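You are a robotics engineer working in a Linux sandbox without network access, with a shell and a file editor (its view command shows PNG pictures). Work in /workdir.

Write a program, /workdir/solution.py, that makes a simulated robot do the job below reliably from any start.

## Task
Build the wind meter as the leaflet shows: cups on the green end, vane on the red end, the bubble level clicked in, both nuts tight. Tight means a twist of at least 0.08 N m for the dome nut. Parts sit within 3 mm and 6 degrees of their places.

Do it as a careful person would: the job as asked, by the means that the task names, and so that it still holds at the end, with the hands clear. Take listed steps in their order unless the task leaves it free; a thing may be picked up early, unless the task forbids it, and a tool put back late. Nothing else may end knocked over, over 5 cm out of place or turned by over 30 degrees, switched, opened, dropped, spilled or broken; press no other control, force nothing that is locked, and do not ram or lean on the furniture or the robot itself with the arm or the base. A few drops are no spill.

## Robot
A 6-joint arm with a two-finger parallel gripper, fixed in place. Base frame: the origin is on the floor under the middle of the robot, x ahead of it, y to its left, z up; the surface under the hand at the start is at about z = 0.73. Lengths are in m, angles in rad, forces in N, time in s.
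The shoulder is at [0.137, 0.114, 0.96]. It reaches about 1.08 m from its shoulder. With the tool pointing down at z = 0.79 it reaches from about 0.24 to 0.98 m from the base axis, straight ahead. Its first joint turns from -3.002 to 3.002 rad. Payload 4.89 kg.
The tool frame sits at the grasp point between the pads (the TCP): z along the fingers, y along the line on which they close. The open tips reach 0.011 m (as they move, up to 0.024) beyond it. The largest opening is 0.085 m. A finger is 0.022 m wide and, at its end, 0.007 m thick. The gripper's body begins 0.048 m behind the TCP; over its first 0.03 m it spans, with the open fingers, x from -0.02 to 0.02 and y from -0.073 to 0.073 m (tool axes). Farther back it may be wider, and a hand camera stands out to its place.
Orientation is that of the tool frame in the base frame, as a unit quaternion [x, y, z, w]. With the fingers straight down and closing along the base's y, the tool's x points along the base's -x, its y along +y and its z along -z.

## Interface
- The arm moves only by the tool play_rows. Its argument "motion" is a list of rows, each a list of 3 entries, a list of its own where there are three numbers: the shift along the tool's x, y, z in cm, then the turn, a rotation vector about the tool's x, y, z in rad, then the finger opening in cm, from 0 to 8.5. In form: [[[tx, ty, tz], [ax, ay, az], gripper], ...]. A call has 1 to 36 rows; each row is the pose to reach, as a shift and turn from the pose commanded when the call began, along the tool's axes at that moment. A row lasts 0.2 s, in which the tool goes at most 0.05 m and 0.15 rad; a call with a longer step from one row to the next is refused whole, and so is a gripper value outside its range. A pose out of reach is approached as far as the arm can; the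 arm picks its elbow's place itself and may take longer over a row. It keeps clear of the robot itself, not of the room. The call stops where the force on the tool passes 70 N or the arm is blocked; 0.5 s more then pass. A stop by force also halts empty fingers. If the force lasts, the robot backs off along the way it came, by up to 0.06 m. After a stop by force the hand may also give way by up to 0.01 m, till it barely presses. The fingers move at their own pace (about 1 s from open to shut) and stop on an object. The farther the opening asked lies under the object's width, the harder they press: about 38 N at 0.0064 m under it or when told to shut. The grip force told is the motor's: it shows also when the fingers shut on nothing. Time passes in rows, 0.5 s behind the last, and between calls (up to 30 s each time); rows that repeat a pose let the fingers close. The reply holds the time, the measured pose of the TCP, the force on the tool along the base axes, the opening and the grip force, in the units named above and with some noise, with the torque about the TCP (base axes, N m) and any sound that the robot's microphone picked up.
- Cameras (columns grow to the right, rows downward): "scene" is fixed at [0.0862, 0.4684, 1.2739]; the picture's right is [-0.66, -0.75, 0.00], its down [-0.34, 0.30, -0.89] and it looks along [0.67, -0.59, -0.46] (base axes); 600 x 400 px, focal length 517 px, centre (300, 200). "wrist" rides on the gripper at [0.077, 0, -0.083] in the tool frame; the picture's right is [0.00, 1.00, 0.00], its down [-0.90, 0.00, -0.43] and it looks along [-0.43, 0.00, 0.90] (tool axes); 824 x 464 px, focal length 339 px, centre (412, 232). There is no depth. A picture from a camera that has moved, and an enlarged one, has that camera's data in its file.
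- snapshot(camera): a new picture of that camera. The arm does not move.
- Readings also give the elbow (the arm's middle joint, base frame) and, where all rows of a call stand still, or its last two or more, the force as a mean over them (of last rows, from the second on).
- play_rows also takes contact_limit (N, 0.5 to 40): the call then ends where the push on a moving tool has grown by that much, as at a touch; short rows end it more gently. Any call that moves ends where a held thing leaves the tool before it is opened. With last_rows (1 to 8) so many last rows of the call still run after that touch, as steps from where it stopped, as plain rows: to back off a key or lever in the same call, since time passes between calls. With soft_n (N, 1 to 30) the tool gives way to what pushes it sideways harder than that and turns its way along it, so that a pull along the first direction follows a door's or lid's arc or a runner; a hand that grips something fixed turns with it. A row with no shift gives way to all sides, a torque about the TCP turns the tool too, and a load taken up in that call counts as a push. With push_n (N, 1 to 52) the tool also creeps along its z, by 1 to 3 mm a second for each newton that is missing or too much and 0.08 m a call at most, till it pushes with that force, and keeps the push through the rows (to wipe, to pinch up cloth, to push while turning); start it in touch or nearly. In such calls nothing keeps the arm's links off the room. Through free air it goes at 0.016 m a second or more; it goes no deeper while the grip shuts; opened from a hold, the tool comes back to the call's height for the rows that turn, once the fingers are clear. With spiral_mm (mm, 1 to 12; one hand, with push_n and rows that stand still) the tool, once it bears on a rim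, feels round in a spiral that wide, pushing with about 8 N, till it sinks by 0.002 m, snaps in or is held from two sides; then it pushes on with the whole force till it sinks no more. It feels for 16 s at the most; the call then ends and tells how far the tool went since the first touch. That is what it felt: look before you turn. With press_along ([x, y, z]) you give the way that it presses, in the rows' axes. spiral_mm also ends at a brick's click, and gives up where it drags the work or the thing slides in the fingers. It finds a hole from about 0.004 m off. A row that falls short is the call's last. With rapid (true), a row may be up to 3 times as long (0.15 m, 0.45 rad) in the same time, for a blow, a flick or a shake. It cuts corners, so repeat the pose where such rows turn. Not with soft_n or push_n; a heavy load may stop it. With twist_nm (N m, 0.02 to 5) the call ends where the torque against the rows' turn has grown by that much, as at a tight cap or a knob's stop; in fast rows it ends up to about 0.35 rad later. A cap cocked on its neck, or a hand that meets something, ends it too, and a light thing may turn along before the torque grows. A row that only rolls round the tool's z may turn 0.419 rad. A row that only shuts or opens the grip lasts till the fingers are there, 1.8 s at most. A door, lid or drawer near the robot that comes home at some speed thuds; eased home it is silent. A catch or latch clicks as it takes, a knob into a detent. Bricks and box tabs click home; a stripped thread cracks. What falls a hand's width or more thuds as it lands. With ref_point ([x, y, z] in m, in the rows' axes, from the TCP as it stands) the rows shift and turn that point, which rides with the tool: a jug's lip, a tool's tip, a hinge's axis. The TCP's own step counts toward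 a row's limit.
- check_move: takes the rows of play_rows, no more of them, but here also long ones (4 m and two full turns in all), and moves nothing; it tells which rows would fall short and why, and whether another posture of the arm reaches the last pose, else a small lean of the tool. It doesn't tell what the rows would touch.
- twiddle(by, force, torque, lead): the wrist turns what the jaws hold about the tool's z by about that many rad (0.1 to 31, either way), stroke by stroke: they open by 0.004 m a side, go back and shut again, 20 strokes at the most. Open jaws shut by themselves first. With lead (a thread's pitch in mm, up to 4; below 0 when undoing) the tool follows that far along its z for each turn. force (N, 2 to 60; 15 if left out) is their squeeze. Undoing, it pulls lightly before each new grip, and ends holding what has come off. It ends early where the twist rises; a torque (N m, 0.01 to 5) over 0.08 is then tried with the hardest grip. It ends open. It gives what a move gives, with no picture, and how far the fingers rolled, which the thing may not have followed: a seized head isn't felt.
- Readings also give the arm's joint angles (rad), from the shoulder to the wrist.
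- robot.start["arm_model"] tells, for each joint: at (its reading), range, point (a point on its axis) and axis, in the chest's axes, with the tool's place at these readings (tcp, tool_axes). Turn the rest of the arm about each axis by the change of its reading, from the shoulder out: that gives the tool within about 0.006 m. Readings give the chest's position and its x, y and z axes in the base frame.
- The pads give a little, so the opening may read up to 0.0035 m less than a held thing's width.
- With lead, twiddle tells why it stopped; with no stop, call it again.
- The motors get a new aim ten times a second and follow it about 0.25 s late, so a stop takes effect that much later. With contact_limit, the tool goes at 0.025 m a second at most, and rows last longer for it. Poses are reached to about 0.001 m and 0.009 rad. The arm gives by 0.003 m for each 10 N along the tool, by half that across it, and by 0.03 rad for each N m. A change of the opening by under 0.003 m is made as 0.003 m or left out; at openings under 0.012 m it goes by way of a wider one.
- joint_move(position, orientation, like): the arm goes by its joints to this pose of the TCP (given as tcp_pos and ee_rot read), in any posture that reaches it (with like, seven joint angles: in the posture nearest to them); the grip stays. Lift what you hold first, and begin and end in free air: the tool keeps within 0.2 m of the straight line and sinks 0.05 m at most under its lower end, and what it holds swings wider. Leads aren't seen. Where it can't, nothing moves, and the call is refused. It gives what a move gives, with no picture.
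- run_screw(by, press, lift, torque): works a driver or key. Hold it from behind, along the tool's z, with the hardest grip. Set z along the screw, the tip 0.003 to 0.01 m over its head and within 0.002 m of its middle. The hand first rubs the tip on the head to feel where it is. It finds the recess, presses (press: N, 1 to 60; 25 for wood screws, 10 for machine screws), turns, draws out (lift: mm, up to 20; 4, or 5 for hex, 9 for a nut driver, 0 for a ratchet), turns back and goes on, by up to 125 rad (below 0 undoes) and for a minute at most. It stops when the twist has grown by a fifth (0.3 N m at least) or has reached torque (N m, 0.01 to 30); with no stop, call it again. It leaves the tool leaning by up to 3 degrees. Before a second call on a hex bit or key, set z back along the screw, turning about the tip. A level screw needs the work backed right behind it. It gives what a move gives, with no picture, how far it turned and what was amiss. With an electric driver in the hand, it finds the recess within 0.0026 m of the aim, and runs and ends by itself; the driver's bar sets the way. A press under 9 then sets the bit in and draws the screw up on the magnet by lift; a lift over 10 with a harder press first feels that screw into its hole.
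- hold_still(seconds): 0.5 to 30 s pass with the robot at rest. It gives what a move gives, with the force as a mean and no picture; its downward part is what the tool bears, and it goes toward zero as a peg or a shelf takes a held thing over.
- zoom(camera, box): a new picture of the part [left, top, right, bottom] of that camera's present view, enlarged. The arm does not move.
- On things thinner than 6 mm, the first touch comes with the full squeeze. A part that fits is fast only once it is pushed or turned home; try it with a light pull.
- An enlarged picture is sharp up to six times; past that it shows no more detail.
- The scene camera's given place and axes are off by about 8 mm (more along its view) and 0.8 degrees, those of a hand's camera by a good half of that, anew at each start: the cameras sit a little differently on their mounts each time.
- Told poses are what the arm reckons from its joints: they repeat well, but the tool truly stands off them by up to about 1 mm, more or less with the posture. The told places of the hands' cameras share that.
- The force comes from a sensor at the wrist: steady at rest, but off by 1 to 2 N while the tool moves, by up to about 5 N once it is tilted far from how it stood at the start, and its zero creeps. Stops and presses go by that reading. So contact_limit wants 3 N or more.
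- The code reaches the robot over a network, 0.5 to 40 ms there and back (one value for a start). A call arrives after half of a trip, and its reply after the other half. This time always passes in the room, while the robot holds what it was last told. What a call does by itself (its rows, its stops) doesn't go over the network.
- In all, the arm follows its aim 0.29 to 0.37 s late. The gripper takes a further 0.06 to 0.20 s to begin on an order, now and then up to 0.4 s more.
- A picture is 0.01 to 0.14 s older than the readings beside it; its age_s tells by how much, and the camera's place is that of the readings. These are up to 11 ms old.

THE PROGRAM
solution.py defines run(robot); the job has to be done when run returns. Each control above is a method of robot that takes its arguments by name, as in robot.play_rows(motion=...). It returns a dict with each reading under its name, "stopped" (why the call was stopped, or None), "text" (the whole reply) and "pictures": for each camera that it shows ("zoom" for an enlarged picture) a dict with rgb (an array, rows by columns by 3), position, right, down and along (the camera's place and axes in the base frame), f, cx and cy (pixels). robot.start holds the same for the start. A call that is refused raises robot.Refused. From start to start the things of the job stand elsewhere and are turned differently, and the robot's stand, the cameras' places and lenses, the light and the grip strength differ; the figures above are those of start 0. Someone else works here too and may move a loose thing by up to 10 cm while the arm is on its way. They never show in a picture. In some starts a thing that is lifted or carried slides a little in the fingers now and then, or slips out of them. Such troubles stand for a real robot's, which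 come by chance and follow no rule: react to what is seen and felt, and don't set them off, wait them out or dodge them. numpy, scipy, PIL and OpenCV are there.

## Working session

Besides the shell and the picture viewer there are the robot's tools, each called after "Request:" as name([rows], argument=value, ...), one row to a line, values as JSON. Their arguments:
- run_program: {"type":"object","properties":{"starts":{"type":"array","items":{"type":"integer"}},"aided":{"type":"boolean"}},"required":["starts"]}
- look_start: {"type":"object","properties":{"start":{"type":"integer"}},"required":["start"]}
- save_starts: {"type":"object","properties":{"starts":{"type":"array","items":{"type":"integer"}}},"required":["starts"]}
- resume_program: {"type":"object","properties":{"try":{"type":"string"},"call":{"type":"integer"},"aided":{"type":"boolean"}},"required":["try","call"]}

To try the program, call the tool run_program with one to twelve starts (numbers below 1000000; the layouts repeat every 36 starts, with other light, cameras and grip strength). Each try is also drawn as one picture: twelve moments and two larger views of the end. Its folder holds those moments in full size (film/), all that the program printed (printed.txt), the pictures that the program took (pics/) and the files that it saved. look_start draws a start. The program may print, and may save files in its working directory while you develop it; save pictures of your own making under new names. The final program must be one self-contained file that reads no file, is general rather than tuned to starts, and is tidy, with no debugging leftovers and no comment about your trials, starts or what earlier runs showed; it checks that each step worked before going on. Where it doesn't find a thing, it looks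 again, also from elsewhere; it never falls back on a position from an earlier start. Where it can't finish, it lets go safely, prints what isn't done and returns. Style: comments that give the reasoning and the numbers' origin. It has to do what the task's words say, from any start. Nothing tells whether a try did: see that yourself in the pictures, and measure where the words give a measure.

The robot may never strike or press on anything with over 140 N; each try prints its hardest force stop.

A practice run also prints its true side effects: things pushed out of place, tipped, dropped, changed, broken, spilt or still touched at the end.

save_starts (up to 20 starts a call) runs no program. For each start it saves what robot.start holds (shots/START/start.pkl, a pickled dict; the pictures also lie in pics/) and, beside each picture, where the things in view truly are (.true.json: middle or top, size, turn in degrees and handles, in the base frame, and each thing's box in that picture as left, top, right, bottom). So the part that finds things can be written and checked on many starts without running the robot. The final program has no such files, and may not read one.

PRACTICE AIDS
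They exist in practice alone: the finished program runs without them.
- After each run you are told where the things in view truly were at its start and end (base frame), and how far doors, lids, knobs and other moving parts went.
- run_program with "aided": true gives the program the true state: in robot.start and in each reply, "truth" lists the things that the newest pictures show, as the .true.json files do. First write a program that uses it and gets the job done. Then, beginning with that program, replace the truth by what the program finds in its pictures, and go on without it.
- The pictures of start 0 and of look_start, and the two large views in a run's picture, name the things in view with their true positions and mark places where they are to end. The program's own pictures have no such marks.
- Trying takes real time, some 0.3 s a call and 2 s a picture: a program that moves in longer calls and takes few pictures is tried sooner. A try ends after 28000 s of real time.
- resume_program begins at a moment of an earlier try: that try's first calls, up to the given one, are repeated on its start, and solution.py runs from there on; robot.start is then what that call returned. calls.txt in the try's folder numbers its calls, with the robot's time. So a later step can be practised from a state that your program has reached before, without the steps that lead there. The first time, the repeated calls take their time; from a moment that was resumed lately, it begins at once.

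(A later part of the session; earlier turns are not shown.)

```bash
cd /workdir/dev && cat p1_geo.py p2_kit.py
```

```text
import copy
import itertools

import cv2
import numpy as np
from scipy.optimize import least_squares
from scipy.spatial import cKDTree
from scipy.spatial.transform import Rotation

MM = 0.001
DEG = np.pi / 180
X, Y, Z = np.eye(3)
SAME = np.eye(4)


class Trouble(Exception):
    """A step did not work out; the text says how."""


# ----------------------------------------------------------------------------------------
# Poses (4 x 4 matrices)
# ----------------------------------------------------------------------------------------

def length(v):
    return np.linalg.norm(v, axis=-1)


def unit(v):
    return v / np.maximum(length(v), 1e-12)[..., None]


def wrap(angle, period=2 * np.pi):
    return (angle + period / 2) % period - period / 2


def pose(axes=np.eye(3), origin=(0, 0, 0)):
    result = np.eye(4)
    result[:3, :3], result[:3, 3] = axes, origin
    return result


def shift(vector):
    return pose(origin=vector)


def turn(vector):
    return pose(cv2.Rodrigues(np.asarray(vector, float))[0])


def raised(place, height):
    return shift(height * Z) @ place


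def turn_vector(place):
    return Rotation.from_matrix(place[:3, :3]).as_rotvec()


def inverse(place):
    return pose(place[:3, :3].T, -place[:3, 3] @ place[:3, :3])


def apply(place, points):
    return np.asarray(points) @ place[:3, :3].T + place[:3, 3]


def heading(vector):
    return np.arctan2(vector[1], vector[0])


def level_way(angle):
    return np.array([np.cos(angle), np.sin(angle), 0])


def blend(first, last, share):
    """The pose that share of the way from first to last."""
    result = first @ turn(share * turn_vector(inverse(first) @ last))
    result[:3, 3] = first[:3, 3] + share * (last[:3, 3] - first[:3, 3])
    return result


def pointing_down(yaw, lean=0.0):
    """Fingers down and leaning toward yaw, with the camera on the side they lean away from."""
    return turn(yaw * Z) @ turn(-lean * Y) @ pose(np.diag([-1.0, 1, -1]))


# ----------------------------------------------------------------------------------------
# Shapes
# ----------------------------------------------------------------------------------------

def along_lines(starts, ends, spacing):
    """Evenly spread points on straight lines, with each line's direction."""
    starts, ends = np.asarray(starts, float), np.asarray(ends, float)
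    counts = np.ceil(length(ends - starts) / spacing).astype(int)
    line = np.repeat(np.arange(len(counts)), counts)
    share = np.concatenate([(np.arange(n) + 0.5) / max(n, 1) for n in counts])
    return starts[line] + share[:, None] * (ends - starts)[line], unit(ends - starts)[line]


def along_circle(radius, height, spacing):
    angle = np.linspace(0, 2 * np.pi, max(8, int(2 * np.pi * radius / spacing)), endpoint=False)
    cos, sin = np.cos(angle), np.sin(angle)
    return np.c_[radius * cos, radius * sin, height + 0 * cos], np.c_[-sin, cos, 0 * cos]


def joined(pairs):
    return tuple(np.concatenate(column) for column in zip(*pairs))


class Solid:
    """An outline (mm, anticlockwise) spun about z or, given a thickness, drawn out along y."""

    GRID = 0.1 * MM

    def __init__(self, outline, thickness=None, place=SAME, rings=(), squares=()):
        self.outline = np.array(outline, float) * MM
        self.half = thickness and thickness * MM / 2
        self.place = place
        sides = unit(np.roll(self.outline, -1, 0) - self.outline)
        bends = np.arccos(np.clip((sides * np.roll(sides, 1, 0)).sum(1), -1, 1))
        self.corners = self.outline[bends > 25 * DEG]
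        # A sharp corner shows all round, as do the given rings (radius, height), which are
        # printed on the solid. A blunt one shows only where it forms the silhouette.
        self.rings = [c for c in self.outline[bends > 55 * DEG] if c[0] > 0] + [np.array(r) * MM for r in rings]
        self.blunt = [(self.outline[k], sides[[k - 1, k]]) for k in np.flatnonzero((bends > 25 * DEG) & (bends <= 55 * DEG))]
        self.squares = squares      # the mouths of sockets
        # The inside is kept as a bitmap, pared by 0.2 mm so that no edge hides itself.
        self.low = self.outline.min(0) - 5 * self.GRID
        cells = np.round((self.outline - self.low) / self.GRID).astype(np.int32)
        if not self.half:
            cells[self.outline[:, 0] == 0, 0] = 0
        bitmap = cv2.fillPoly(np.zeros(cells.max(0)[::-1] + 6, np.uint8), [cells], 1)
        self.bitmap = cv2.erode(bitmap, np.ones((5, 5))) > 0

    def holds(self, points):
        x, y, z = np.moveaxis(apply(inverse(self.place), points), -1, 0)
        across = x if self.half else np.hypot(x, y)
        rows, columns = self.bitmap.shape
        inside = self.bitmap[np.clip((z - self.low[1]) / self.GRID + 0.5, 0, rows - 1).astype(int),
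                             np.clip((across - self.low[0]) / self.GRID + 0.5, 0, columns - 1).astype(int)]
        return inside & (np.abs(y) < self.half - 0.2 * MM) if self.half else inside

    def edges(self, eye, spacing):
        """Points and directions of all lines that may show in a picture taken from eye."""
        flat, way = along_lines(self.outline, np.roll(self.outline, -1, 0), spacing)
        if self.half:
            found = [(np.insert(flat, 1, y, 1), np.insert(way, 1, 0, 1)) for y in (-self.half, self.half)]
            found.append(along_lines(*(np.insert(self.corners, 1, y, 1) for y in (-self.half, self.half)), spacing))
        else:
            found = [along_circle(*ring, spacing) for ring in self.rings]
            found += [along_lines(s, np.roll(s, -1, 0), spacing) for s in self.squares]
            eye = apply(inverse(self.place), eye)
            found += self.horizons(eye, flat, way)
            for (radius, height), sides in self.blunt:
                points, ways = along_circle(radius, height, spacing)
                facing = [(np.cross(ways, Z) * up - Z * out) * (eye - points) for out, up in sides]
                keep = facing[0].sum(1) * facing[1].sum(1) < 0
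                found.append((points[keep], ways[keep]))
        points, ways = joined(found)
        return apply(self.place, points), ways @ self.place[:3, :3].T

    @staticmethod
    def horizons(eye, flat, way):
        """Where the line of sight grazes the spun surface, left and right."""
        (radius, height), (outward, upward) = flat.T, (way[:, 1], -way[:, 0])
        cos = radius - upward * (eye[2] - height) / np.where(outward > 0.01, outward, 1e-9)
        cos /= max(np.hypot(eye[0], eye[1]), 1e-9)
        keep = (np.abs(cos) < 1) & (outward > 0.01)
        found = []
        for side in (-1, 1):
            angle = heading(eye) + side * np.arccos(cos[keep])
            spoke = np.c_[np.cos(angle), np.sin(angle), 0 * angle]
            points = spoke * radius[keep, None] + Z * height[keep, None]
            normals = spoke * outward[keep, None] + Z * upward[keep, None]
            found.append((points, unit(np.cross(normals, eye - points))))
        return found

    def skin(self, spacing):
        """Points all over the surface."""
        flat = np.r_[self.outline, along_lines(self.outline, np.roll(self.outline, -1, 0), spacing)[0]]
        if self.half:
            cells = np.argwhere(self.bitmap[::round(spacing / self.GRID), ::round(spacing / self.GRID)])
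            face = self.low + cells[:, ::-1] * spacing
            layers = np.linspace(-self.half, self.half, int(2 * self.half / spacing) + 2)
            found = [np.insert(flat, 1, y, 1) for y in layers] + [np.insert(face, 1, y, 1) for y in layers[[0, -1]]]
        else:
            found = [along_circle(*ring, spacing)[0] for ring in flat]
        points = apply(self.place, np.concatenate(found))
        return points[np.unique(np.round(points * 2 / spacing), axis=0, return_index=True)[1]]


class Shape:
    """A rigid thing made of solids."""

    def __init__(self, name, *solids, spacing=3 * MM):
        self.name, self.solids = name, solids
        self.skin = np.concatenate([solid.skin(spacing) for solid in solids])
        self.low, self.high = self.skin.min(0), self.skin.max(0)
        self.middle = (self.low + self.high) / 2
        self.size = length(self.high - self.low)

    def holds(self, points):
        return np.any([solid.holds(points) for solid in self.solids], 0)

    def edges(self, eye, spacing):
        """The edges that the shape does not hide from eye itself."""
        points, ways = joined([solid.edges(eye, spacing) for solid in self.solids])
        steps = np.r_[0, np.geomspace(0.3 * MM, 8 * MM, 14), np.arange(9 * MM, min(self.size, 0.1), 1.2 * MM)]
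        hidden = self.holds(points[:, None] + steps[:, None] * unit(eye - points)[:, None]).any(1)
        return points[~hidden], ways[~hidden]


def assembled(name, members):
    """One shape made of several, each with its place."""
    solids = []
    for shape, place in members:
        for solid in map(copy.copy, shape.solids):
            solid.place = place @ solid.place
            solids.append(solid)
    return Shape(name, *solids)


def block(x_from, x_to, z_from, z_to, thickness, place=SAME):
    return Solid([(x_from, z_from), (x_to, z_from), (x_to, z_to), (x_from, z_to)], thickness, place)


def drum(radius, z_from, z_to, place=SAME):
    return Solid([(0, z_from), (radius, z_from), (radius, z_to), (0, z_to)], place=place)


def arc(radius, z_middle, from_degrees, to_degrees):
    angles = np.linspace(from_degrees, to_degrees, 31) * DEG
    return list(zip(np.round(radius * np.cos(angles), 6), z_middle + radius * np.sin(angles)))


# ----------------------------------------------------------------------------------------
# The kit. Sizes are in mm, measured in enlarged pictures of the hand camera. A round part
# has its origin in the middle of its underside. A part with a peg has it where peg and stem
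# cross, with x along the stem and the peg down.
# ----------------------------------------------------------------------------------------

BORE = 3.3                  # radius of every bore; the shafts have 3.0
SOCKET_RADIUS = 13.4 * MM   # from a hub's axis to the middle of a socket
HUB_FACE = 16 * MM          # the face with the sockets
BOSS_WIDTH = 15 * MM        # of the boss that stands on that face
STEM_HALF = 3 * MM          # stems are 6 mm square and rest on the hub's face
PEG_WIDTH = 8 * MM          # along the stem
PEG_DEPTH = 11 * MM         # how far a peg goes into its socket
BOWL = np.array([56, 3, 0]) * MM   # middle of a cup's rim
BOWL_RADIUS = 20 * MM
NOSE_WIDTH = 14 * MM        # of the pointer
HALF_SPAN = 115 * MM        # from the middle of the cross arm to a shaft
BEAM_TOP = 50 * MM
THREAD_PITCH = 1 * MM       # M6


def sensor(name):
    return Shape(name, Solid([(BORE, 0), (13.5, 0), (13.5, 8.5), (BORE, 8.5)], rings=[(13.5, 6.9)]))


def housing(name, top):
    return Shape(name, Solid([(15, 0), (19, 0), (19, 13), (13.5, 21), (13.5, top - 0.8), (12.7, top),
                              (10.3, top), (9.8, top - 0.6), (9.8, top - 3), (BORE, top - 3),
                              (BORE, 12), (15, 12)], rings=[(10.1, top)]))


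def hub(name, sockets):
    """Each socket is given by its direction in degrees and its width."""
    mouths = [apply(turn(angle * DEG * Z) @ shift([SOCKET_RADIUS, 0, HUB_FACE]),
                    np.array([(-1, -1, 0), (1, -1, 0), (1, 1, 0), (-1, 1, 0)]) * (8.6, width, 0) * MM / 2)
              for angle, width in sockets]
    return Shape(name, Solid([(BORE, 0), (21, 0), (21, 15.4), (20.4, 16), (7.5, 16), (7.5, 22), (BORE, 22)],
                             rings=[(20.7, 15.7)], squares=mouths))


def peg(width):
    return Solid([(-2.8, -14.4), (2.8, -14.4), (4, -13.2), (4, 3), (-4, 3), (-4, -13.2)], width)


def shaft(top, place=SAME):
    return Solid([(0, top - 25), (3, top - 25), (3, top - 2), (2, top), (0, top)], place=place)


LEVEL = Shape("bubble level", Solid([(0, 0), (9.9, 0), (9.9, 11.3), (9.2, 12), (0, 12)],
                                    rings=[(3.95, 12), (3.55, 12), (2.3, 12)]))
SPEED_SENSOR = sensor("speed sensor")
DIRECTION_SENSOR = sensor("direction sensor")
TALL_HOUSING = housing("tall housing", 50)
SHORT_HOUSING = housing("short housing", 28)
SEAL_RINGS = [(7.9, 6), (5.05, 6)]
BEARING = Shape("ball bearing", Solid([(BORE, 0), (9.4, 0), (9.4, 5.6), (8.9, 6), (BORE, 6)], rings=SEAL_RINGS))
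CUP_HUB = hub("cup hub", [(0, 8.6), (120, 8.6), (240, 8.6)])
VANE_HUB = hub("vane hub", [(0, 6.6), (180, 11.6)])
NUT = Shape("dome nut", Solid([(3, 0), (12, 0), (12, 10.7)] + arc(13.2, 4.8, 29, 90) + [(0, 12), (3, 12)]))
CUP = Shape("wind cup", peg(8), block(4, 37, -2.8, 2.8, 5.6),
            Solid(arc(20, 0, -90, 0) + arc(18.7, 0, 0, -90), place=shift(BOWL) @ turn(-90 * DEG * X)))
TAIL = Shape("vane tail", peg(11), block(4, 50, -3, 3, 6),
             Solid([(35, -3), (60, -11.3), (98, -11.3), (100, -10.3), (100.7, -8.5), (104.3, 46.5), (103.5, 49),
                    (101, 50.3), (83.5, 50.3), (81.5, 49.5), (35, 3)], 2))
POINTER = Shape("vane pointer", peg(6), block(4, 26, -3, 3, 6),
                Solid([(0, 26), (4.5, 26), (7, 29.3), (7, 42), (4.5, 51.5), (1.5, 57.7), (0, 57.7)],
                      place=turn(90 * DEG * Y)))

HUBS = (CUP_HUB, VANE_HUB)
PEGGED = (CUP, TAIL, POINTER)
BULK = {CUP: BOWL, TAIL: np.array([80, 0, 17]) * MM, POINTER: np.array([36, 0, 0]) * MM}    # bowl, fin and nose
PARTS = [LEVEL, SPEED_SENSOR, DIRECTION_SENSOR, TALL_HOUSING, SHORT_HOUSING, BEARING, BEARING,
         CUP_HUB, VANE_HUB, CUP, CUP, CUP, TAIL, POINTER, NUT, NUT]

# The cross arm has its origin under the middle of its foot and x toward the red end.
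GREEN, RED = shift(-HALF_SPAN * X), shift(HALF_SPAN * X)
SEAT = Solid([(10.5, 50), (12.3, 50), (12.3, 53.8), (10.5, 53.8)])
CROSS_ARM = Shape("cross arm", drum(50, 0, 13), drum(13, 13, 36.5), block(-115, 115, 36.5, 50, 28), SEAT,
                  drum(19.1, 33.5, 50.4, GREEN), drum(3, 50.4, 110.6, GREEN), shaft(135.6, GREEN),
                  drum(19.1, 33.5, 50.4, RED), drum(3, 50.4, 88.6, RED), shaft(113.6, RED))
SHAFT_TIP = Shape("shaft", shaft(0))
LEVEL_SEAT = Shape("seat of the level", SEAT)

# What holds the parts at the start. A rack has its origin on the mat under a socket of its
# rail, with x the way the stems point.
BEARING_STAND = Shape("bearing stand", drum(14.5, 0, 3.5), drum(5.5, 3.5, 11))
CUP_RACK = Shape("cup rack", block(-21, 70, 0, 5, 156), block(-13, 13, 5, 23, 156))
VANE_RACK = Shape("vane rack", block(-21, 78, 0, 5, 110), block(-13, 13, 5, 23, 110))
# An A3 board that leans back by 28 degrees; taking it as steeper errs on the safe side.
LEAFLET = Shape("leaflet", block(0, 3, 0, 305, 425, turn(25 * DEG * Y)), spacing=8 * MM)
FIXTURES = [CROSS_ARM, CUP_RACK, VANE_RACK, LEAFLET]
MAT_TOP, TABLE_TOP = 0.738, 0.730
MAT_HALF = np.array([0.18, 0.41])


# ----------------------------------------------------------------------------------------
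# The hand, as boxes in the tool frame
# ----------------------------------------------------------------------------------------

PAD_HALF = 11 * MM


def tip_reach(opening):
    """How far the tips stand beyond the TCP. They swing on 57 mm links, from 24 mm to 11 mm."""
    return 11 * MM + 57 * MM * (np.sqrt(1 - (opening / 2 / (57 * MM) - 0.103) ** 2) - 0.767)


def hand_boxes(opening):
    """Lower and upper corners: pad, pad holder, knuckle and links of each finger, then the rest."""
    side, tip = opening / 2 / MM, tip_reach(opening) / MM
    finger = [((-11, side, tip - 38), (11, side + 7, tip)),
              ((-8, side + 7, tip - 38), (8, side + 14, tip - 3)),
              ((-14, side, tip - 58), (14, side + 32, tip - 36)),
              ((-20, min(side, 12 + side / 3), -48), (20, min(side + 48, 73), tip - 50))]
    mirrored = [((a[0], -b[1], a[2]), (b[0], -a[1], b[2])) for a, b in finger]
    rest = [((-20, -73, -95), (20, 73, -48)), ((-40, -42, -190), (40, 42, -92)),
            ((-56, -20, -128), (-30, 20, -78)), ((38, -16, -128), (100, 16, -80)),
            ((-65, -65, -305), (65, 65, -180))]
    return np.array(finger + mirrored + rest).transpose(1, 0, 2) * MM
```

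```bash
cd /workdir/dev && cat p3_see.py
```

```text
# ----------------------------------------------------------------------------------------
# Pictures, and fitting shapes to their edges
# ----------------------------------------------------------------------------------------

FAINT = 5.0     # a step in shade of this size counts as half an edge; the grain stays under it


def told_camera(picture):
    axes = np.array([picture["right"], picture["down"], picture["along"]]).T
    return pose(Rotation.from_matrix(axes).as_matrix(), picture["position"])


class View:
    """A picture with the camera's pose and, for the hand camera, the hand's."""

    def __init__(self, picture, correction=SAME, hand=None, opening=0.0):
        self.rgb = np.asarray(picture["rgb"])
        self.told = told_camera(picture)
        self.camera = self.told @ correction
        self.hand, self.opening = hand, opening
        self.covers = []    # things that may hide a piece of what is looked at
        self.focal = picture["f"]
        self.centre = np.array([picture["cx"], picture["cy"]]) - 0.5
        self.size = np.array(self.rgb.shape[1::-1])
        # The square root spreads the dark shades, where the black parts have their edges.
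        self.shades = cv2.GaussianBlur(16 * np.sqrt(self.rgb.astype(np.float32) + 6), (0, 0), 0.8)

    @property
    def eye(self):
        return self.camera[:3, 3]

    def project(self, points):
        local = apply(inverse(self.camera), points)
        return self.centre + self.focal * local[..., :2] / np.maximum(local[..., 2:], 1e-3)

    def on_plane(self, pixels, height):
        slopes = (np.asarray(pixels, float) - self.centre) / self.focal
        rays = np.concatenate([slopes, np.ones_like(slopes[..., :1])], -1) @ self.camera[:3, :3].T
        return self.eye + rays * (height - self.eye[2]) / np.minimum(rays[..., 2:], -1e-6)

    def pixel_size(self, point):
        return length(point - self.eye) / self.focal

    def shows(self, points):
        """Which points lie in the frame and not behind the hand or a cover."""
        pixels = self.project(points)
        shown = ((pixels > 4) & (pixels < self.size - 5)).all(-1)
        if self.hand is not None:
            low, high = hand_boxes(self.opening)[:, :9]
            eye, ends = apply(inverse(self.hand), self.eye), apply(inverse(self.hand), points)
            ray = (ends - eye)[..., None, :] + 1e-9
            first, second = (low - 0.5 * MM - eye) / ray, (high + 0.5 * MM - eye) / ray
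            enters, leaves = np.minimum(first, second).max(-1), np.maximum(first, second).min(-1)
            shown &= ~((enters < leaves) & (enters < 1) & (leaves > 0)).any(-1)
        for thing in self.covers:
            line = points[..., None, :] + np.arange(4)[:, None] * 5 * MM * unit(self.eye - points)[..., None, :]
            shown &= ~thing.shape.holds(apply(inverse(thing.place), line)).any(-1)
        return shown

    def outline(self, shape, place, most=500):
        """The edges of a shape that this view shows, in the shape's frame."""
        spacing = max(5 * self.pixel_size(place[:3, 3]), shape.size / 120)
        points, ways = shape.edges(apply(inverse(place), self.eye), spacing)
        keep = np.flatnonzero(self.shows(apply(place, points)))
        # Lines that run toward the camera crowd together; one point for each spot is enough.
        spots = np.round(self.project(apply(place, points[keep])) * self.pixel_size(place[:3, 3]) / (0.6 * spacing))
        keep = keep[np.sort(np.unique(spots, axis=0, return_index=True)[1])]
        keep = keep[np.linspace(0, len(keep) - 1, min(most, len(keep))).astype(int)]
        return points[keep], ways[keep]

    def steps_across(self, points, ways, reach):
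        """Look reach pixels to both sides of each point; gives where the shade steps, and how much."""
        pixels = self.project(points)
        along = unit(self.project(points + 0.1 * MM * ways) - pixels)
        normal = np.c_[along[:, 1], -along[:, 0]]
        offsets = np.arange(-reach - 2, reach + 3.0)
        grid = (pixels[:, None, None] + offsets[:, None, None] * normal[:, None, None]
                + np.linspace(-3, 3, 5)[:, None] * along[:, None, None])
        shades = cv2.remap(self.shades, grid.reshape(len(points), -1, 2).astype(np.float32), None,
                           cv2.INTER_LINEAR, borderMode=cv2.BORDER_REPLICATE)
        shades = shades.reshape(len(points), len(offsets), 5, 3).mean(2)
        step = length(shades[:, 2:] - shades[:, :-2]) / np.sqrt(3)
        before, here, after = step[:, :-2], step[:, 1:-1], step[:, 2:]
        peak = (here >= before) & (here > after)
        vertex = 0.5 * (before - after) / np.minimum(before - 2 * here + after, -1e-6)
        return pixels, normal, offsets[2:-2] + peak * vertex, peak * here

    def edge_maps(self, shrink):
        """For eight directions, how much each spot of the shrunk picture looks like such an edge."""
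        small = cv2.resize(self.shades, None, fx=1 / shrink, fy=1 / shrink, interpolation=cv2.INTER_AREA)
        right, down = (cv2.Sobel(small, cv2.CV_32F, *d) / 4 for d in ((1, 0), (0, 1)))
        steps = np.array([length(down * np.cos(a) - right * np.sin(a)) / np.sqrt(3)
                          for a in np.arange(8) * np.pi / 8], np.float32)
        steps = np.maximum(steps - np.roll(steps, 4, 0), 0)
        return np.pad(steps / (steps + 3 * FAINT), ((0, 0), (1, 1), (1, 1)))


def rate_places(views, shape, places, grain, like=None):
    """How well the shape's edges lie on edges at each of many places, which are grain apart."""
    like = places[len(places) // 2] if like is None else like
    places = np.asarray(places)
    total = np.zeros(len(places))
    for view in views:
        points, ways = view.outline(shape, like, most=160)
        if len(points) < 8:
            continue
        shrink = max(1.0, grain / view.pixel_size(like[:3, 3]))
        maps = view.edge_maps(shrink)
        for first in range(0, len(places), 2000):
            some = places[first:first + 2000]
            pixels, ahead = (view.project(p @ some[:, :3, :3].transpose(0, 2, 1) + some[:, None, :3, 3])
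                             for p in (points, points + 0.1 * MM * ways))
            way = np.arctan2(*np.moveaxis(ahead - pixels, -1, 0)[::-1])
            cell = np.clip((pixels + 0.5) / shrink + 1, 0, np.array(maps.shape[:0:-1]) - 1).astype(int)
            found = maps[np.round(way * 8 / np.pi).astype(int) % 8, cell[..., 1], cell[..., 0]]
            total[first:first + 2000] += found.mean(1) / len(views)
    return total


def spread(place, *ranges):
    """All places made by moving along (or, with an angle, about) the given axes of a place.

    Each range is (move, axis, reach, step), move being shift or turn.
    """
    places = place[None]
    for move, axis, reach, step in ranges:
        count = round(reach / step)
        moves = np.array([move(axis * step * k) for k in range(-count, count + 1)])
        places = (places[:, None] @ moves[None]).reshape(-1, 4, 4)
    return places


def fit(views, shape, place, slack, reach=1.2 * MM, expected=None):
    """Pull a shape's edges onto the edges in the views; gives its place and the share that met one.

    slack is the spread of the place about the expected one: three shifts and three turns in
    the shape's frame. Each edge point is drawn to all steps of shade near it, the nearer and
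    stronger the more, and "near" narrows from round to round.
    """
    expected = place if expected is None else expected
    stiffness = np.diag(1 / np.square(slack))
    met = 0.0
    for near in (reach, reach / 2.5, reach / 5):
        seen = []
        for view in views:
            points, ways = view.outline(shape, place)
            if len(points) >= 8:
                pixel = view.pixel_size(place[:3, 3])
                pixels = int(np.clip(near / pixel, 3, 30))
                seen.append((view, points, pixel, pixels)
                            + view.steps_across(apply(place, points), ways @ place[:3, :3].T, pixels))
        if not seen:
            return place, 0.0
        for narrowing in np.geomspace(2, 5, 5):
            away = inverse(expected) @ place
            matrix, pull, shares = stiffness.copy(), -stiffness @ np.r_[away[:3, 3], turn_vector(away)], []
            for view, points, pixel, pixels, start, normal, offset, step in seen:
                world = apply(place, points)
                now = view.project(world)
                miss = offset - ((now - start) * normal).sum(1)[:, None]
                strength = step ** 2 / (step ** 2 + FAINT ** 2)
                draw = strength * np.sqrt(step / FAINT) * np.exp(-0.5 * (miss / max(0.7, pixels / narrowing)) ** 2)
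                drawn = draw.sum(1)
                slope = np.stack([((view.project(world + 0.01 * MM * axis) - now) * normal).sum(1)
                                  for axis in place[:3, :3].T], 1) / (0.01 * MM)
                slope = np.c_[slope, np.cross(points, slope)]
                # Errors of neighbouring points are alike, so a view counts as 30 readings,
                # each good to half a pixel or, where that is finer, to the model's 0.1 mm.
                weight = drawn / (drawn + 0.2) * 30 / len(points) / max(0.5, 0.1 * MM / pixel) ** 2
                matrix += (slope.T * weight) @ slope
                pull += (slope.T * weight) @ ((draw * miss).sum(1) / (drawn + 1e-9))
                shares.append((strength * (np.abs(miss) < max(1.0, 0.25 * MM / pixel))).max(1))
            change = np.linalg.solve(matrix, pull)
            place = place @ shift(change[:3]) @ turn(change[3:])
            met = np.concatenate(shares).mean()
    return place, met


def search(views, shape, place, slack):
    """Like fit, from farther off: scatter places, keep the best and scatter anew round them."""
    dice, pivot = np.random.default_rng(0), shift(shape.middle)
    mean, scatter, best = np.zeros(6), np.diag(np.square(slack)), place
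    for grain in np.geomspace(max(slack[:3].max() / 2, 0.5 * MM), 0.5 * MM, 7):
        steps = dice.multivariate_normal(mean, scatter, 2000)
        moves = np.tile(SAME, (len(steps), 1, 1))
        moves[:, :3, :3], moves[:, :3, 3] = Rotation.from_rotvec(steps[:, 3:]).as_matrix(), steps[:, :3]
        places = place @ pivot @ moves @ inverse(pivot)
        # Where the views leave a choice, the place nearest to the expected one wins.
        rates = rate_places(views, shape, places, grain, best) - 0.002 * np.square(steps / slack).sum(1)
        order = np.argsort(-rates)[:100]
        mean, scatter, best = steps[order].mean(0), 1.3 * np.cov(steps[order].T), places[order[0]]
    return fit(views, shape, best, slack, expected=place)


def slack(shifts, turns):
    """A spread for fit, from mm and degrees."""
    return np.r_[np.broadcast_to(shifts, 3) * MM, np.broadcast_to(turns, 3) * DEG]
```

```bash
cd /workdir/dev && cat p5_find.py; cat d_dev.py
```

```text
# ----------------------------------------------------------------------------------------
# Finding things: colours propose places, edges confirm them
# ----------------------------------------------------------------------------------------

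# Pictures are scaled until the mat reads MAT_COLOUR, which takes out light and colour cast.
# A colour is then the logarithm of red/green, blue/green and green, each with its spread.
MAT_COLOUR = np.array([100, 145, 115])
COLOURS = {
    "white": ((-0.07, -0.11, 5.35), (0.12, 0.12, 0.28)),
    "cream": ((-0.05, -0.17, 5.3), (0.12, 0.09, 0.35)),
    "pale": ((-0.06, -0.13, 5.0), (0.14, 0.14, 0.7)),
    "neutral": ((-0.06, -0.1, 4.8), (0.16, 0.16, 2.0)),
    "grey": ((-0.10, -0.05, 5.03), (0.1, 0.1, 0.22)),
    "slate": ((-0.09, -0.04, 4.4), (0.12, 0.12, 0.4)),
    "black": ((-0.07, -0.05, 3.9), (0.25, 0.25, 0.55)),
    "green": ((-0.62, -0.47, 4.97), (0.45, 0.19, 0.5)),
    "red": ((0.65, -0.12, 4.5), (0.45, 0.2, 0.6)),
    "gold": ((0.12, -1.0, 4.6), (0.22, 0.4, 0.6)),
    "lime": ((-0.14, -0.75, 5.38), (0.15, 0.4, 0.3)),
}


def patch(x_from, x_to, y_half, y_middle=0):
    x, y = np.meshgrid(np.arange(x_from, x_to + 0.1), np.arange(-y_half, y_half + 0.1) + y_middle)
    return np.c_[x.ravel(), y.ravel()]


def ring(inner, outer, x=0, y=0):
    points = patch(-outer, outer, outer)
    return points[(length(points) >= inner) & (length(points) <= outer)] + (x, y)


def border(x_from, x_to, y_half):
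    """A band 3 to 9 mm outside a rectangle."""
    points = patch(x_from - 9, x_to + 9, y_half + 9)
    return points[(points[:, 0] < x_from - 3) | (points[:, 0] > x_to + 3) | (np.abs(points[:, 1]) > y_half + 3)]


def disc_marks(colour, height, radius, inner=4):
    return [(1, colour, height, ring(inner, radius - 1)), (-0.6, colour, height, ring(radius + 3, radius + 8))]


def rack_marks(depth, half):
    return [(0.5, "cream", 23, patch(-11, 11, half - 2)), (0.5, "cream", 5, patch(20, depth - 2, half - 2)),
            (-1, "cream", 5, border(-21, depth, half))]


def cup_marks(bowl, height):
    """A cup from above, with its bowl covering the given spots."""
    inside = np.r_[bowl, patch(-59, -18, 2)]
    around = patch(-70, 30, 32)
    gap = cKDTree(inside).query(around)[0]
    return [(0.5, "black", height, bowl), (0.5, "black", height, patch(-59, -22, 2)),
            (-0.8, "black", height, around[(gap > 5) & (gap < 10)])]


DISC = ring(0, 18)
# How each thing looks from above: (weight, colour, height over the mat, spots), in mm.
MARKS = {
    CROSS_ARM: [(0.5, "white", 50, patch(-92, 92, 11)), (-0.4, "white", 50, np.r_[patch(-92, 92, 3, 22), patch(-92, 92, 3, -22)]),
                (0.3, "slate", 13, ring(30, 47)), (0.1, "green", 50, ring(5, 17, -115)),
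                (0.1, "red", 50, ring(5, 17, 115)), (0.1, "red", 50, patch(48, 75, 1))],
    CUP_RACK: rack_marks(70, 78),
    VANE_RACK: rack_marks(78, 55),
    LEAFLET: [(1, "white", -5, patch(1, 9, 205)), (-1, "white", -5, patch(-12, -4, 205)),
              (-0.3, "white", -5, np.r_[patch(0, 8, 8, 226), patch(0, 8, 8, -226)])],
    LEVEL: disc_marks("lime", 12, 10),
    SPEED_SENSOR: disc_marks("green", 8, 13),
    DIRECTION_SENSOR: disc_marks("red", 8, 13),
    TALL_HOUSING: [(1, "white", 50, ring(5, 13)), (-0.4, "white", 50, ring(22, 26)), (-0.3, "white", 47, ring(0, 2))],
    SHORT_HOUSING: [(1, "white", 28, ring(5, 13)), (-0.4, "white", 28, ring(22, 26)), (-0.3, "white", 25, ring(0, 2))],
    BEARING: [(0.5, "neutral", 17, ring(0, 9)), (0.5, "pale", 4, ring(8, 13)), (-0.8, "neutral", 4, ring(19, 24))],
    CUP_HUB: disc_marks("black", 16, 21),
    VANE_HUB: disc_marks("grey", 16, 21),
    NUT: disc_marks("gold", 9, 12, inner=0),
    CUP: cup_marks(DISC, 13),
    POINTER: [(0.5, "red", 28, patch(-3, 24, 2)), (0.5, "gold", 28, patch(28, 50, 4))],
    TAIL: [(0.5, "red", 28, patch(-3, 36, 2)), (0.5, "red", 34, patch(40, 96, 1)),
           (-0.5, "red", 28, np.r_[patch(-3, 30, 2, 11), patch(-3, 30, 2, -11), patch(-16, -10, 6)])],
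}
CUP_MARKS = [MARKS[CUP], cup_marks(DISC[DISC[:, 1] < 2], 22), cup_marks(DISC[DISC[:, 1] > -2], 16)]


def greenish(rgb):
    red, green, blue = np.moveaxis(cv2.GaussianBlur(rgb, (0, 0), 1) + 4.0, -1, 0)
    return (green > 1.08 * red) & (green > 1.04 * blue) & (green > 45)


def find_mat(views):
    """The mat's place, with x pointing away from the robot, or None."""
    points = []
    for view in views:
        mask = cv2.morphologyEx(greenish(view.rgb).astype(np.uint8), cv2.MORPH_OPEN, np.ones((5, 5)))
        _, labels, sizes, _ = cv2.connectedComponentsWithStats(mask)
        if len(sizes) > 1 and sizes[1:, 4].max() > 3000:
            largest = labels == 1 + sizes[1:, 4].argmax()
            points.append(view.on_plane(np.argwhere(largest)[::7, ::-1], MAT_TOP)[:, :2])
    if not points:
        return None
    middle, sides, angle = cv2.minAreaRect(np.concatenate(points).astype(np.float32))
    forward = level_way(angle * DEG + (np.pi / 2 if sides[0] > sides[1] else 0))
    return shift([*middle, MAT_TOP]) @ turn(heading(forward * np.sign(forward[:2] @ middle)) * Z)


class Plan:
    """Views laid onto level planes round a place, as maps of where each colour lies."""

    CELL = 2 * MM

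    def __init__(self, views, place, half, mat_colour, covering=()):
        self.views, self.place, self.maps = views, place, {}
        x, y = np.meshgrid(*(np.arange(-h, h, self.CELL) for h in half))
        self.cells = np.stack([x, y, 0 * x], -1)
        self.features, self.free = [], []
        for view in views:
            logs = np.log(view.rgb * (MAT_COLOUR / mat_colour) + 10).astype(np.float32)
            self.features.append(np.stack([logs[..., 0] - logs[..., 1], logs[..., 2] - logs[..., 1],
                                           np.maximum(logs[..., 1], COLOURS["black"][0][2])], -1))
            pixels = np.stack(np.meshgrid(*(np.linspace(5, n - 6, n // 8) for n in view.size)), -1)
            free = cv2.erode(view.shows(view.on_plane(pixels, MAT_TOP)).astype(np.float32), np.ones((3, 3)))
            covered = np.zeros(view.size[::-1], np.uint8)
            for thing in covering:
                for pixel in np.clip(view.project(thing.points), -99, 9999).astype(int):
                    cv2.circle(covered, pixel, 3, 1, -1)
            self.free.append(cv2.resize(free, view.size) * (1 - covered))

    def map(self, colour, height):
        if (colour, height) not in self.maps:
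            points = apply(self.place, self.cells + height * MM * Z)
            middle, width = np.array(COLOURS[colour], np.float32)
            total, weights = np.zeros(points.shape[:2]), 1e-3
            for view, features, free in zip(self.views, self.features, self.free):
                pixels = view.project(points).astype(np.float32)
                likeness = 1 / (1 + length((features - middle) / width) ** 4)
                # Views from straight above count most: they hide least and smear least.
                weight = cv2.remap(free, pixels, None, cv2.INTER_LINEAR) * unit(view.eye - points)[..., 2] ** 6
                total += weight * cv2.remap(cv2.blur(likeness, (3, 3)), pixels, None, cv2.INTER_LINEAR)
                weights += weight
            self.maps[colour, height] = (total / weights).astype(np.float32)
        return self.maps[colour, height]

    def search(self, marks, count, yaws=(0.0,), apart=20 * MM, before=None):
        """The places where the marks fit best, each with a score of up to about 1.

        Colours that an earlier plan shows as well count for little.
        """
        heat = np.zeros((len(yaws),) + self.cells.shape[:2], np.float32)
        for layer, yaw in zip(heat, yaws):
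            for weight, colour, height, spots in marks:
                cells = np.round(spots @ turn(yaw * Z)[:2, :2].T * MM / self.CELL).astype(int)
                half = np.abs(cells).max(0)
                kernel = np.zeros(2 * half[::-1] + 1, np.float32)
                np.add.at(kernel, tuple((cells + half).T[::-1]), weight / len(cells))
                likeness = self.map(colour, height) - (0.75 * before.map(colour, height) if before else 0)
                layer += cv2.filter2D(likeness, -1, kernel, borderType=cv2.BORDER_CONSTANT)
        best, found = heat.max(0), []
        for _ in range(count):
            cell = np.unravel_index(best.argmax(), best.shape)
            yaw = yaws[heat[:, cell[0], cell[1]].argmax()]
            found.append((best[cell], self.place @ shift(self.cells[cell]) @ turn(yaw * Z)))
            best[length(self.cells - self.cells[cell]) < apart] = -1
        return found


def locate(views, shape, place, reach, turns=0.0, rise=0.1):
    """Find an upright thing within reach and turns of a place, and within rise mm of its height."""
    grain = max(min(reach / 5, (shape.high - shape.low)[:2].max() / 16), 0.5 * MM)
    places = spread(place, (shift, X, reach, grain), (shift, Y, reach, grain),
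                    (turn, Z, turns, min(2 * grain / shape.size, 6 * DEG)))
    place = places[rate_places(views, shape, places, grain).argmax()]
    return fit(views, shape, place, slack([3, 3, rise], [0.01, 0.01, 3 if turns else 0.01]), max(1.2 * MM, grain))


SURE = 0.45     # false finds hardly ever score more


class Thing:
    def __init__(self, shape, place, score=1.0):
        self.shape, self.place = shape, place
        self.score = score      # how sure it is that the thing is there

    @property
    def points(self):
        return apply(self.place, self.shape.skin)

    @property
    def middle(self):
        return apply(self.place, self.shape.middle)

    def overlaps(self, other):
        """Whether a good part of it lies over or under another thing that is not its rack."""
        if self.shape in PEGGED and other.shape in (CUP_RACK, VANE_RACK):
            return False
        points = other.points
        gaps = cKDTree(points[points[:, 2] < MAT_TOP + 0.1, :2]).query(self.points[:, :2])[0]
        return np.mean(gaps < 3 * MM) > 0.6


def settled(shape, place):
    """A turned part, moved to rest on z = 0 with the middle of its bulk over the origin."""
    return shift([*-apply(place, BULK.get(shape, shape.middle))[:2], -apply(place, shape.skin)[:, 2].min()]) @ place


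def lying(shape, roll, propped=0.0):
    """A part with a peg as it lies on both its ends. The peg's end may be propped on something higher."""
    place = turn(roll * X)
    for _ in range(3):
        heights = apply(place, shape.skin)[:, 2]
        peg_end, far_end = heights[shape.skin[:, 0] < 5 * MM].min(), heights[shape.skin[:, 0] > 30 * MM].min()
        place = turn((far_end + propped - peg_end) / BULK[shape][0] * Y) @ place
    return settled(shape, place)


def attitudes_of(shape, props=(0, -12, 11, 22)):
    """The ways in which a part may come to rest. Racks and the foot prop it by up to 22 mm."""
    if shape in PEGGED:
        return [lying(shape, roll * DEG, propped * MM) for propped in props for roll in range(10, 360, 20)]
    return [settled(shape, turn(tilt * DEG * Y)) for tilt in (0, 90, 180, 30, 150)]


ALL_ROUND = np.arange(0, 360, 5) * DEG
STEM_HEIGHT = 26.5 * MM     # of a part that stands in its rack
ORIGIN_HEIGHT = {BEARING: 11 * MM, TAIL: STEM_HEIGHT, POINTER: STEM_HEIGHT, LEAFLET: TABLE_TOP - MAT_TOP}
CUP_ATTITUDES = attitudes_of(CUP, [0]) + [shift(STEM_HEIGHT * Z - BOWL)]


def best_of(rated):
    return max(rated, key=lambda entry: entry[1])


def likely_places(view, shape, attitudes, spot, reach, turns):
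    """For each attitude the likeliest place within reach and turns of a level spot, the best first."""
    grain, sectors = min(reach / 4, shape.size / 14), int(turns / (25 * DEG)) + 1
    near = spread(SAME, (shift, X, reach, grain), (shift, Y, reach, grain), (turn, Z, turns / sectors, 1.7 * grain / shape.size))

    def best_at(yaw, attitude):
        places = spot @ turn(yaw * Z) @ near @ attitude
        rates = rate_places([view], shape, places, grain)
        return places[rates.argmax()], rates.max()

    yaws = np.linspace(-turns, turns, 2 * sectors + 1)[1::2]
    rated = [best_of(best_at(yaw, attitude) for yaw in yaws) for attitude in attitudes]
    return [place for place, _ in sorted(rated, key=lambda entry: -entry[1])]


def locate_anyhow(views, shape, spot, turns):
    """Find a part that may lie in any way near a spot. The first view looks down on it."""
    turning = [12, 8, 4] if shape in PEGGED else [8, 8, 6 if shape in HUBS else 0.01]
    likely = likely_places(views[0], shape, attitudes_of(shape), spot, 14 * MM, turns)[:6]
    place, met = best_of(search(views, shape, place, slack(5, turning)) for place in likely)
    if shape is BEARING and place[2, 2] < 0:    # both its faces are alike
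        place = place @ shift(6 * MM * Z) @ turn(np.pi * X)
    if shape not in PEGGED and place[2, 2] > np.cos(5 * DEG):
        place = shift(place[:3, 3]) @ turn(heading(place[:3, 0]) * Z)
    return place, met


def proposals(plan, shape, count, known):
    """Things of one shape that the plan may show where nothing known stands, each with a score."""
    is_round = shape.size < 0.08 and shape is not POINTER
    if shape is CUP:
        found = sorted((f for marks in CUP_MARKS for f in plan.search(marks, count + 3, ALL_ROUND)), key=lambda f: -f[0])
        found = [f for k, f in enumerate(found) if all(length(f[1][:3, 3] - g[1][:3, 3]) > 15 * MM for g in found[:k])]
    elif shape is LEAFLET:
        found = plan.search(MARKS[shape], 1, np.arange(-8, 8.1) * DEG)
    else:
        found = plan.search(MARKS[shape], count + (10 if is_round else 2), (0.0,) if is_round else ALL_ROUND)
    turns = {CUP_HUB: 60 * DEG, VANE_HUB: np.pi}.get(shape, 0.0 if is_round else 4 * DEG)
    result = []
    for score, place in found:
        thing = Thing(shape, place @ (CUP_ATTITUDES[4] if shape is CUP else shift(ORIGIN_HEIGHT.get(shape, 0) * Z)))
        if score < max(0.15, 0.4 * found[0][0]) or any(thing.overlaps(other) for other in known):
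            continue
        # The two views that look most nearly down on it each have their own say.
        views = sorted((v for v in plan.views if v.shows(thing.middle)), key=lambda v: unit(thing.middle - v.eye)[2])[:2]
        if shape is LEAFLET:
            fits = [(thing.place, 1.0)]
        elif shape is CUP:
            fits = [best_of(fit([view], CUP, likely, slack(3, [12, 6, 6]), 3 * MM)
                            for likely in likely_places(view, CUP, CUP_ATTITUDES, place, 6 * MM, 8 * DEG)[:3])
                    for view in views[:1]]
        else:
            fits = [locate([view], shape, thing.place, 6 * MM, turns) for view in views]
        if fits:
            result.append(Thing(shape, fits[0][0], min(1, score + 0.2) * np.mean([met for _, met in fits])))
    return result


def take_stock(plan, shapes, known, refuted=()):
    """Find the listed things, as far as the plan shows them. The surest claims to a place win."""
    claims = [claim for shape in dict.fromkeys(shapes) for claim in proposals(plan, shape, shapes.count(shape), known)
              if not any(other.shape is shape and length(other.middle - claim.middle) < 8 * MM for other in refuted)]
    wanted, found = list(shapes), []
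    for thing in sorted(claims, key=lambda claim: -claim.score):
        if thing.score > 0.28 and thing.shape in wanted and not any(thing.overlaps(o) or o.overlaps(thing) for o in found):
            wanted.remove(thing.shape)
            found.append(thing)
    take_stock.claims = claims    #DEV
    return found


def calibrate(sightings, noise):
    """The camera's correction that makes the lines of sight to fixed points meet.

    sightings holds, for each point, pairs of a view and where that view alone sees the point.
    """
    def misses(values):
        correction = shift(values[:3]) @ turn(values[3:6])
        result = [values[:3] / (5 * MM, 5 * MM, 12 * MM), values[3:6] / 0.01]     # as far as a mount may be off
        for point, seen in zip(values[6:].reshape(-1, 3), sightings):
            result.append([(point[2] - seen[0][1][2]) / MM])
            result += [np.cross(unit(apply(inverse(view.camera), found)),
                                apply(inverse(view.told @ correction), point)) / noise for view, found in seen]
        return np.concatenate(result)

    guess = np.concatenate([np.zeros(6)] + [seen[0][1] for seen in sightings])
    values = least_squares(misses, guess, x_scale=MM).x
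    values = least_squares(misses, values, x_scale=MM, loss="soft_l1", f_scale=2).x
    return shift(values[:3]) @ turn(values[3:6]), noise * np.sqrt(np.mean(misses(values)[6:] ** 2))


# ---- development harness ----
import pickle, time, os, re, traceback
np.set_printoptions(precision=2, suppress=True, linewidth=200)
def show(T): return np.r_[T[:3,3]*1e3,Rotation.from_matrix(T[:3,:3]).as_euler('ZYX',degrees=True)].round(1)
class Cap(BaseException): pass
MAXCALLS=1500; MAXWALL=4500; T0=time.monotonic()
class Spy:
    def __init__(s,r): s._r=r; s.start=r.start; s.Refused=r.Refused; s.n=0; s.clock=0
    def __getattr__(s,k):
        f=getattr(s._r,k)
        def g(**kw):
            if s.n>MAXCALLS or time.monotonic()-T0>MAXWALL: print('CAP REACHED'); raise Cap()
            s.n+=1; r=f(**kw); s.clock=r.get('clock',s.clock)
            extra=[l for l in r['text'].split('\n') if l.strip() and not re.match(r'\s*(clock|tcp_pos|ee_rot|ft_|grip_w|grasp_f|joint angles|elbow|chest|mean force|zoom|picture|joints allow)',l)]
            extra=[l for l in extra if not l.startswith('stops so far')]
            if extra and k!='zoom' and VERBOSE: print('      [%d %s]'%(s.n,k),re.sub('the force on the tool changed.*?tool got','CONTACT',' | '.join(extra))[:300])
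            return r
        return g
VERBOSE=True
_print=print; LOG=[]
def print(*a,**k):
    if not LOG: LOG.append(open('log.txt','w'))
    _print(*a,file=LOG[0],flush=True)
    if str(a[0]).startswith('Trouble'):
        TROUBLES[0]+=1
        if TROUBLES[0]>=MAXTROUBLE: raise Cap()
TROUBLES=[0]; MAXTROUBLE=99
TILES=[0]
def tile(label,views,shape,place,size=330):
    TILES[0]+=1; print('      tile',TILES[0],label)
    for i,v in enumerate(views):
        im=(255*(v.rgb/255.)**.65).astype(np.uint8); uv=v.project(apply(place,v.outline(shape,place,400)[0]))
        a=v.project(apply(place,shape.skin)); lo,hi=np.maximum(a.min(0),0),np.minimum(a.max(0),v.size); c=(lo+hi)/2; k=size/((hi-lo).max()*1.25+10)
        M=np.array([[-k,0,size/2+k*c[0]],[0,-k,size/2+k*c[1]]]); im=cv2.warpAffine(im,M,(size,size),flags=cv2.INTER_CUBIC)
        for x,y in np.round(uv@M[:,:2].T+M[:,2]).astype(int):
            if 0<=x<size and 0<=y<size: im[y,x]=(255,0,255)
        cv2.putText(im,'%d %s'%(TILES[0],label),(2,12),0,.42,(255,255,0)); cv2.imwrite('t%03d_%d.jpg'%(TILES[0],i),im[...,::-1],[1,93])

def dump_held(job,v,kind):
    pickle.dump(dict(png=cv2.imencode('.png',v.rgb)[1],told=v.told,camera=v.camera,hand=v.hand,opening=v.opening,focal=v.focal,centre=v.centre,
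        name=job.held.shape.name,place=job.held.place,down=job.down,kind=kind),open('held_%04d.pkl'%job.arm.robot.n,'wb'))
def save_state(job):
    """pickles the job without reference to its classes"""
    seen={}
    def enc(o):
        if isinstance(o,Shape): return ('#shape',o.name)
        if isinstance(o,Spy): return ('#robot',)
        if isinstance(o,list) and o and isinstance(o[0],View): return []
        if type(o).__name__ in globals() and type(o) is globals()[type(o).__name__] and hasattr(o,'__dict__'):
            if id(o) in seen: return ('#ref',id(o))
            seen[id(o)]=1; return ('#obj',id(o),type(o).__name__,{k:enc(v) for k,v in o.__dict__.items() if not callable(v) or isinstance(v,Spy)})
        if isinstance(o,list): return [enc(v) for v in o]
        if isinstance(o,tuple): return ('#tuple',[enc(v) for v in o])
        if isinstance(o,dict): return ('#dict',[(enc(k),enc(v)) for k,v in o.items()])
        return o
    pickle.dump(enc(job),open('state_%d.pkl'%job.arm.robot.n,'wb'))
def load_state(f,spy):
    seen={}; shapes={v.name:v for v in list(globals().values()) if isinstance(v,Shape)}
    def dec(o):
        if isinstance(o,list): return [dec(v) for v in o]
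        if isinstance(o,tuple):
            if o[0]=='#shape': return shapes[o[1]]
            if o[0]=='#robot': return spy
            if o[0]=='#ref': return seen[o[1]]
            if o[0]=='#tuple': return tuple(dec(v) for v in o[1])
            if o[0]=='#dict': return {dec(k):dec(v) for k,v in o[1]}
            x=seen[o[1]]=object.__new__(globals()[o[2]])
            for k,v in o[3].items(): setattr(x,k,dec(v))
            return x
        return o
    spy.n=int(re.findall(r'state_(\d+)',f)[0]); return dec(pickle.load(open(f,'rb')))
def resume_state(spy,pattern):
    import glob
    best=None
    for f in glob.glob('/workdir/runs/'+pattern):
        job=load_state(f,spy); d=length(job.arm.place[:3,3]-spy.start['tcp_pos'])
        if best is None or d<best[0]: best=(d,f)
    print('resumed',best); job=load_state(best[1],spy); Thing.score=1.0
    fresh=object.__new__(Job); Bench.__init__,old=(lambda *a:None),Bench.__init__; Job.__init__(fresh,spy); Bench.__init__=old
    for e,f in zip(job.ends,fresh.ends): e.heights=f.heights
    for o,f in [(job,fresh)]+list(zip(job.ends,fresh.ends)):
        for k,v in f.__dict__.items():
            if k not in o.__dict__: setattr(o,k,v)
    for k in ('refuted','first_views','astray'): job.__dict__.setdefault(k,[])
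    return job
```

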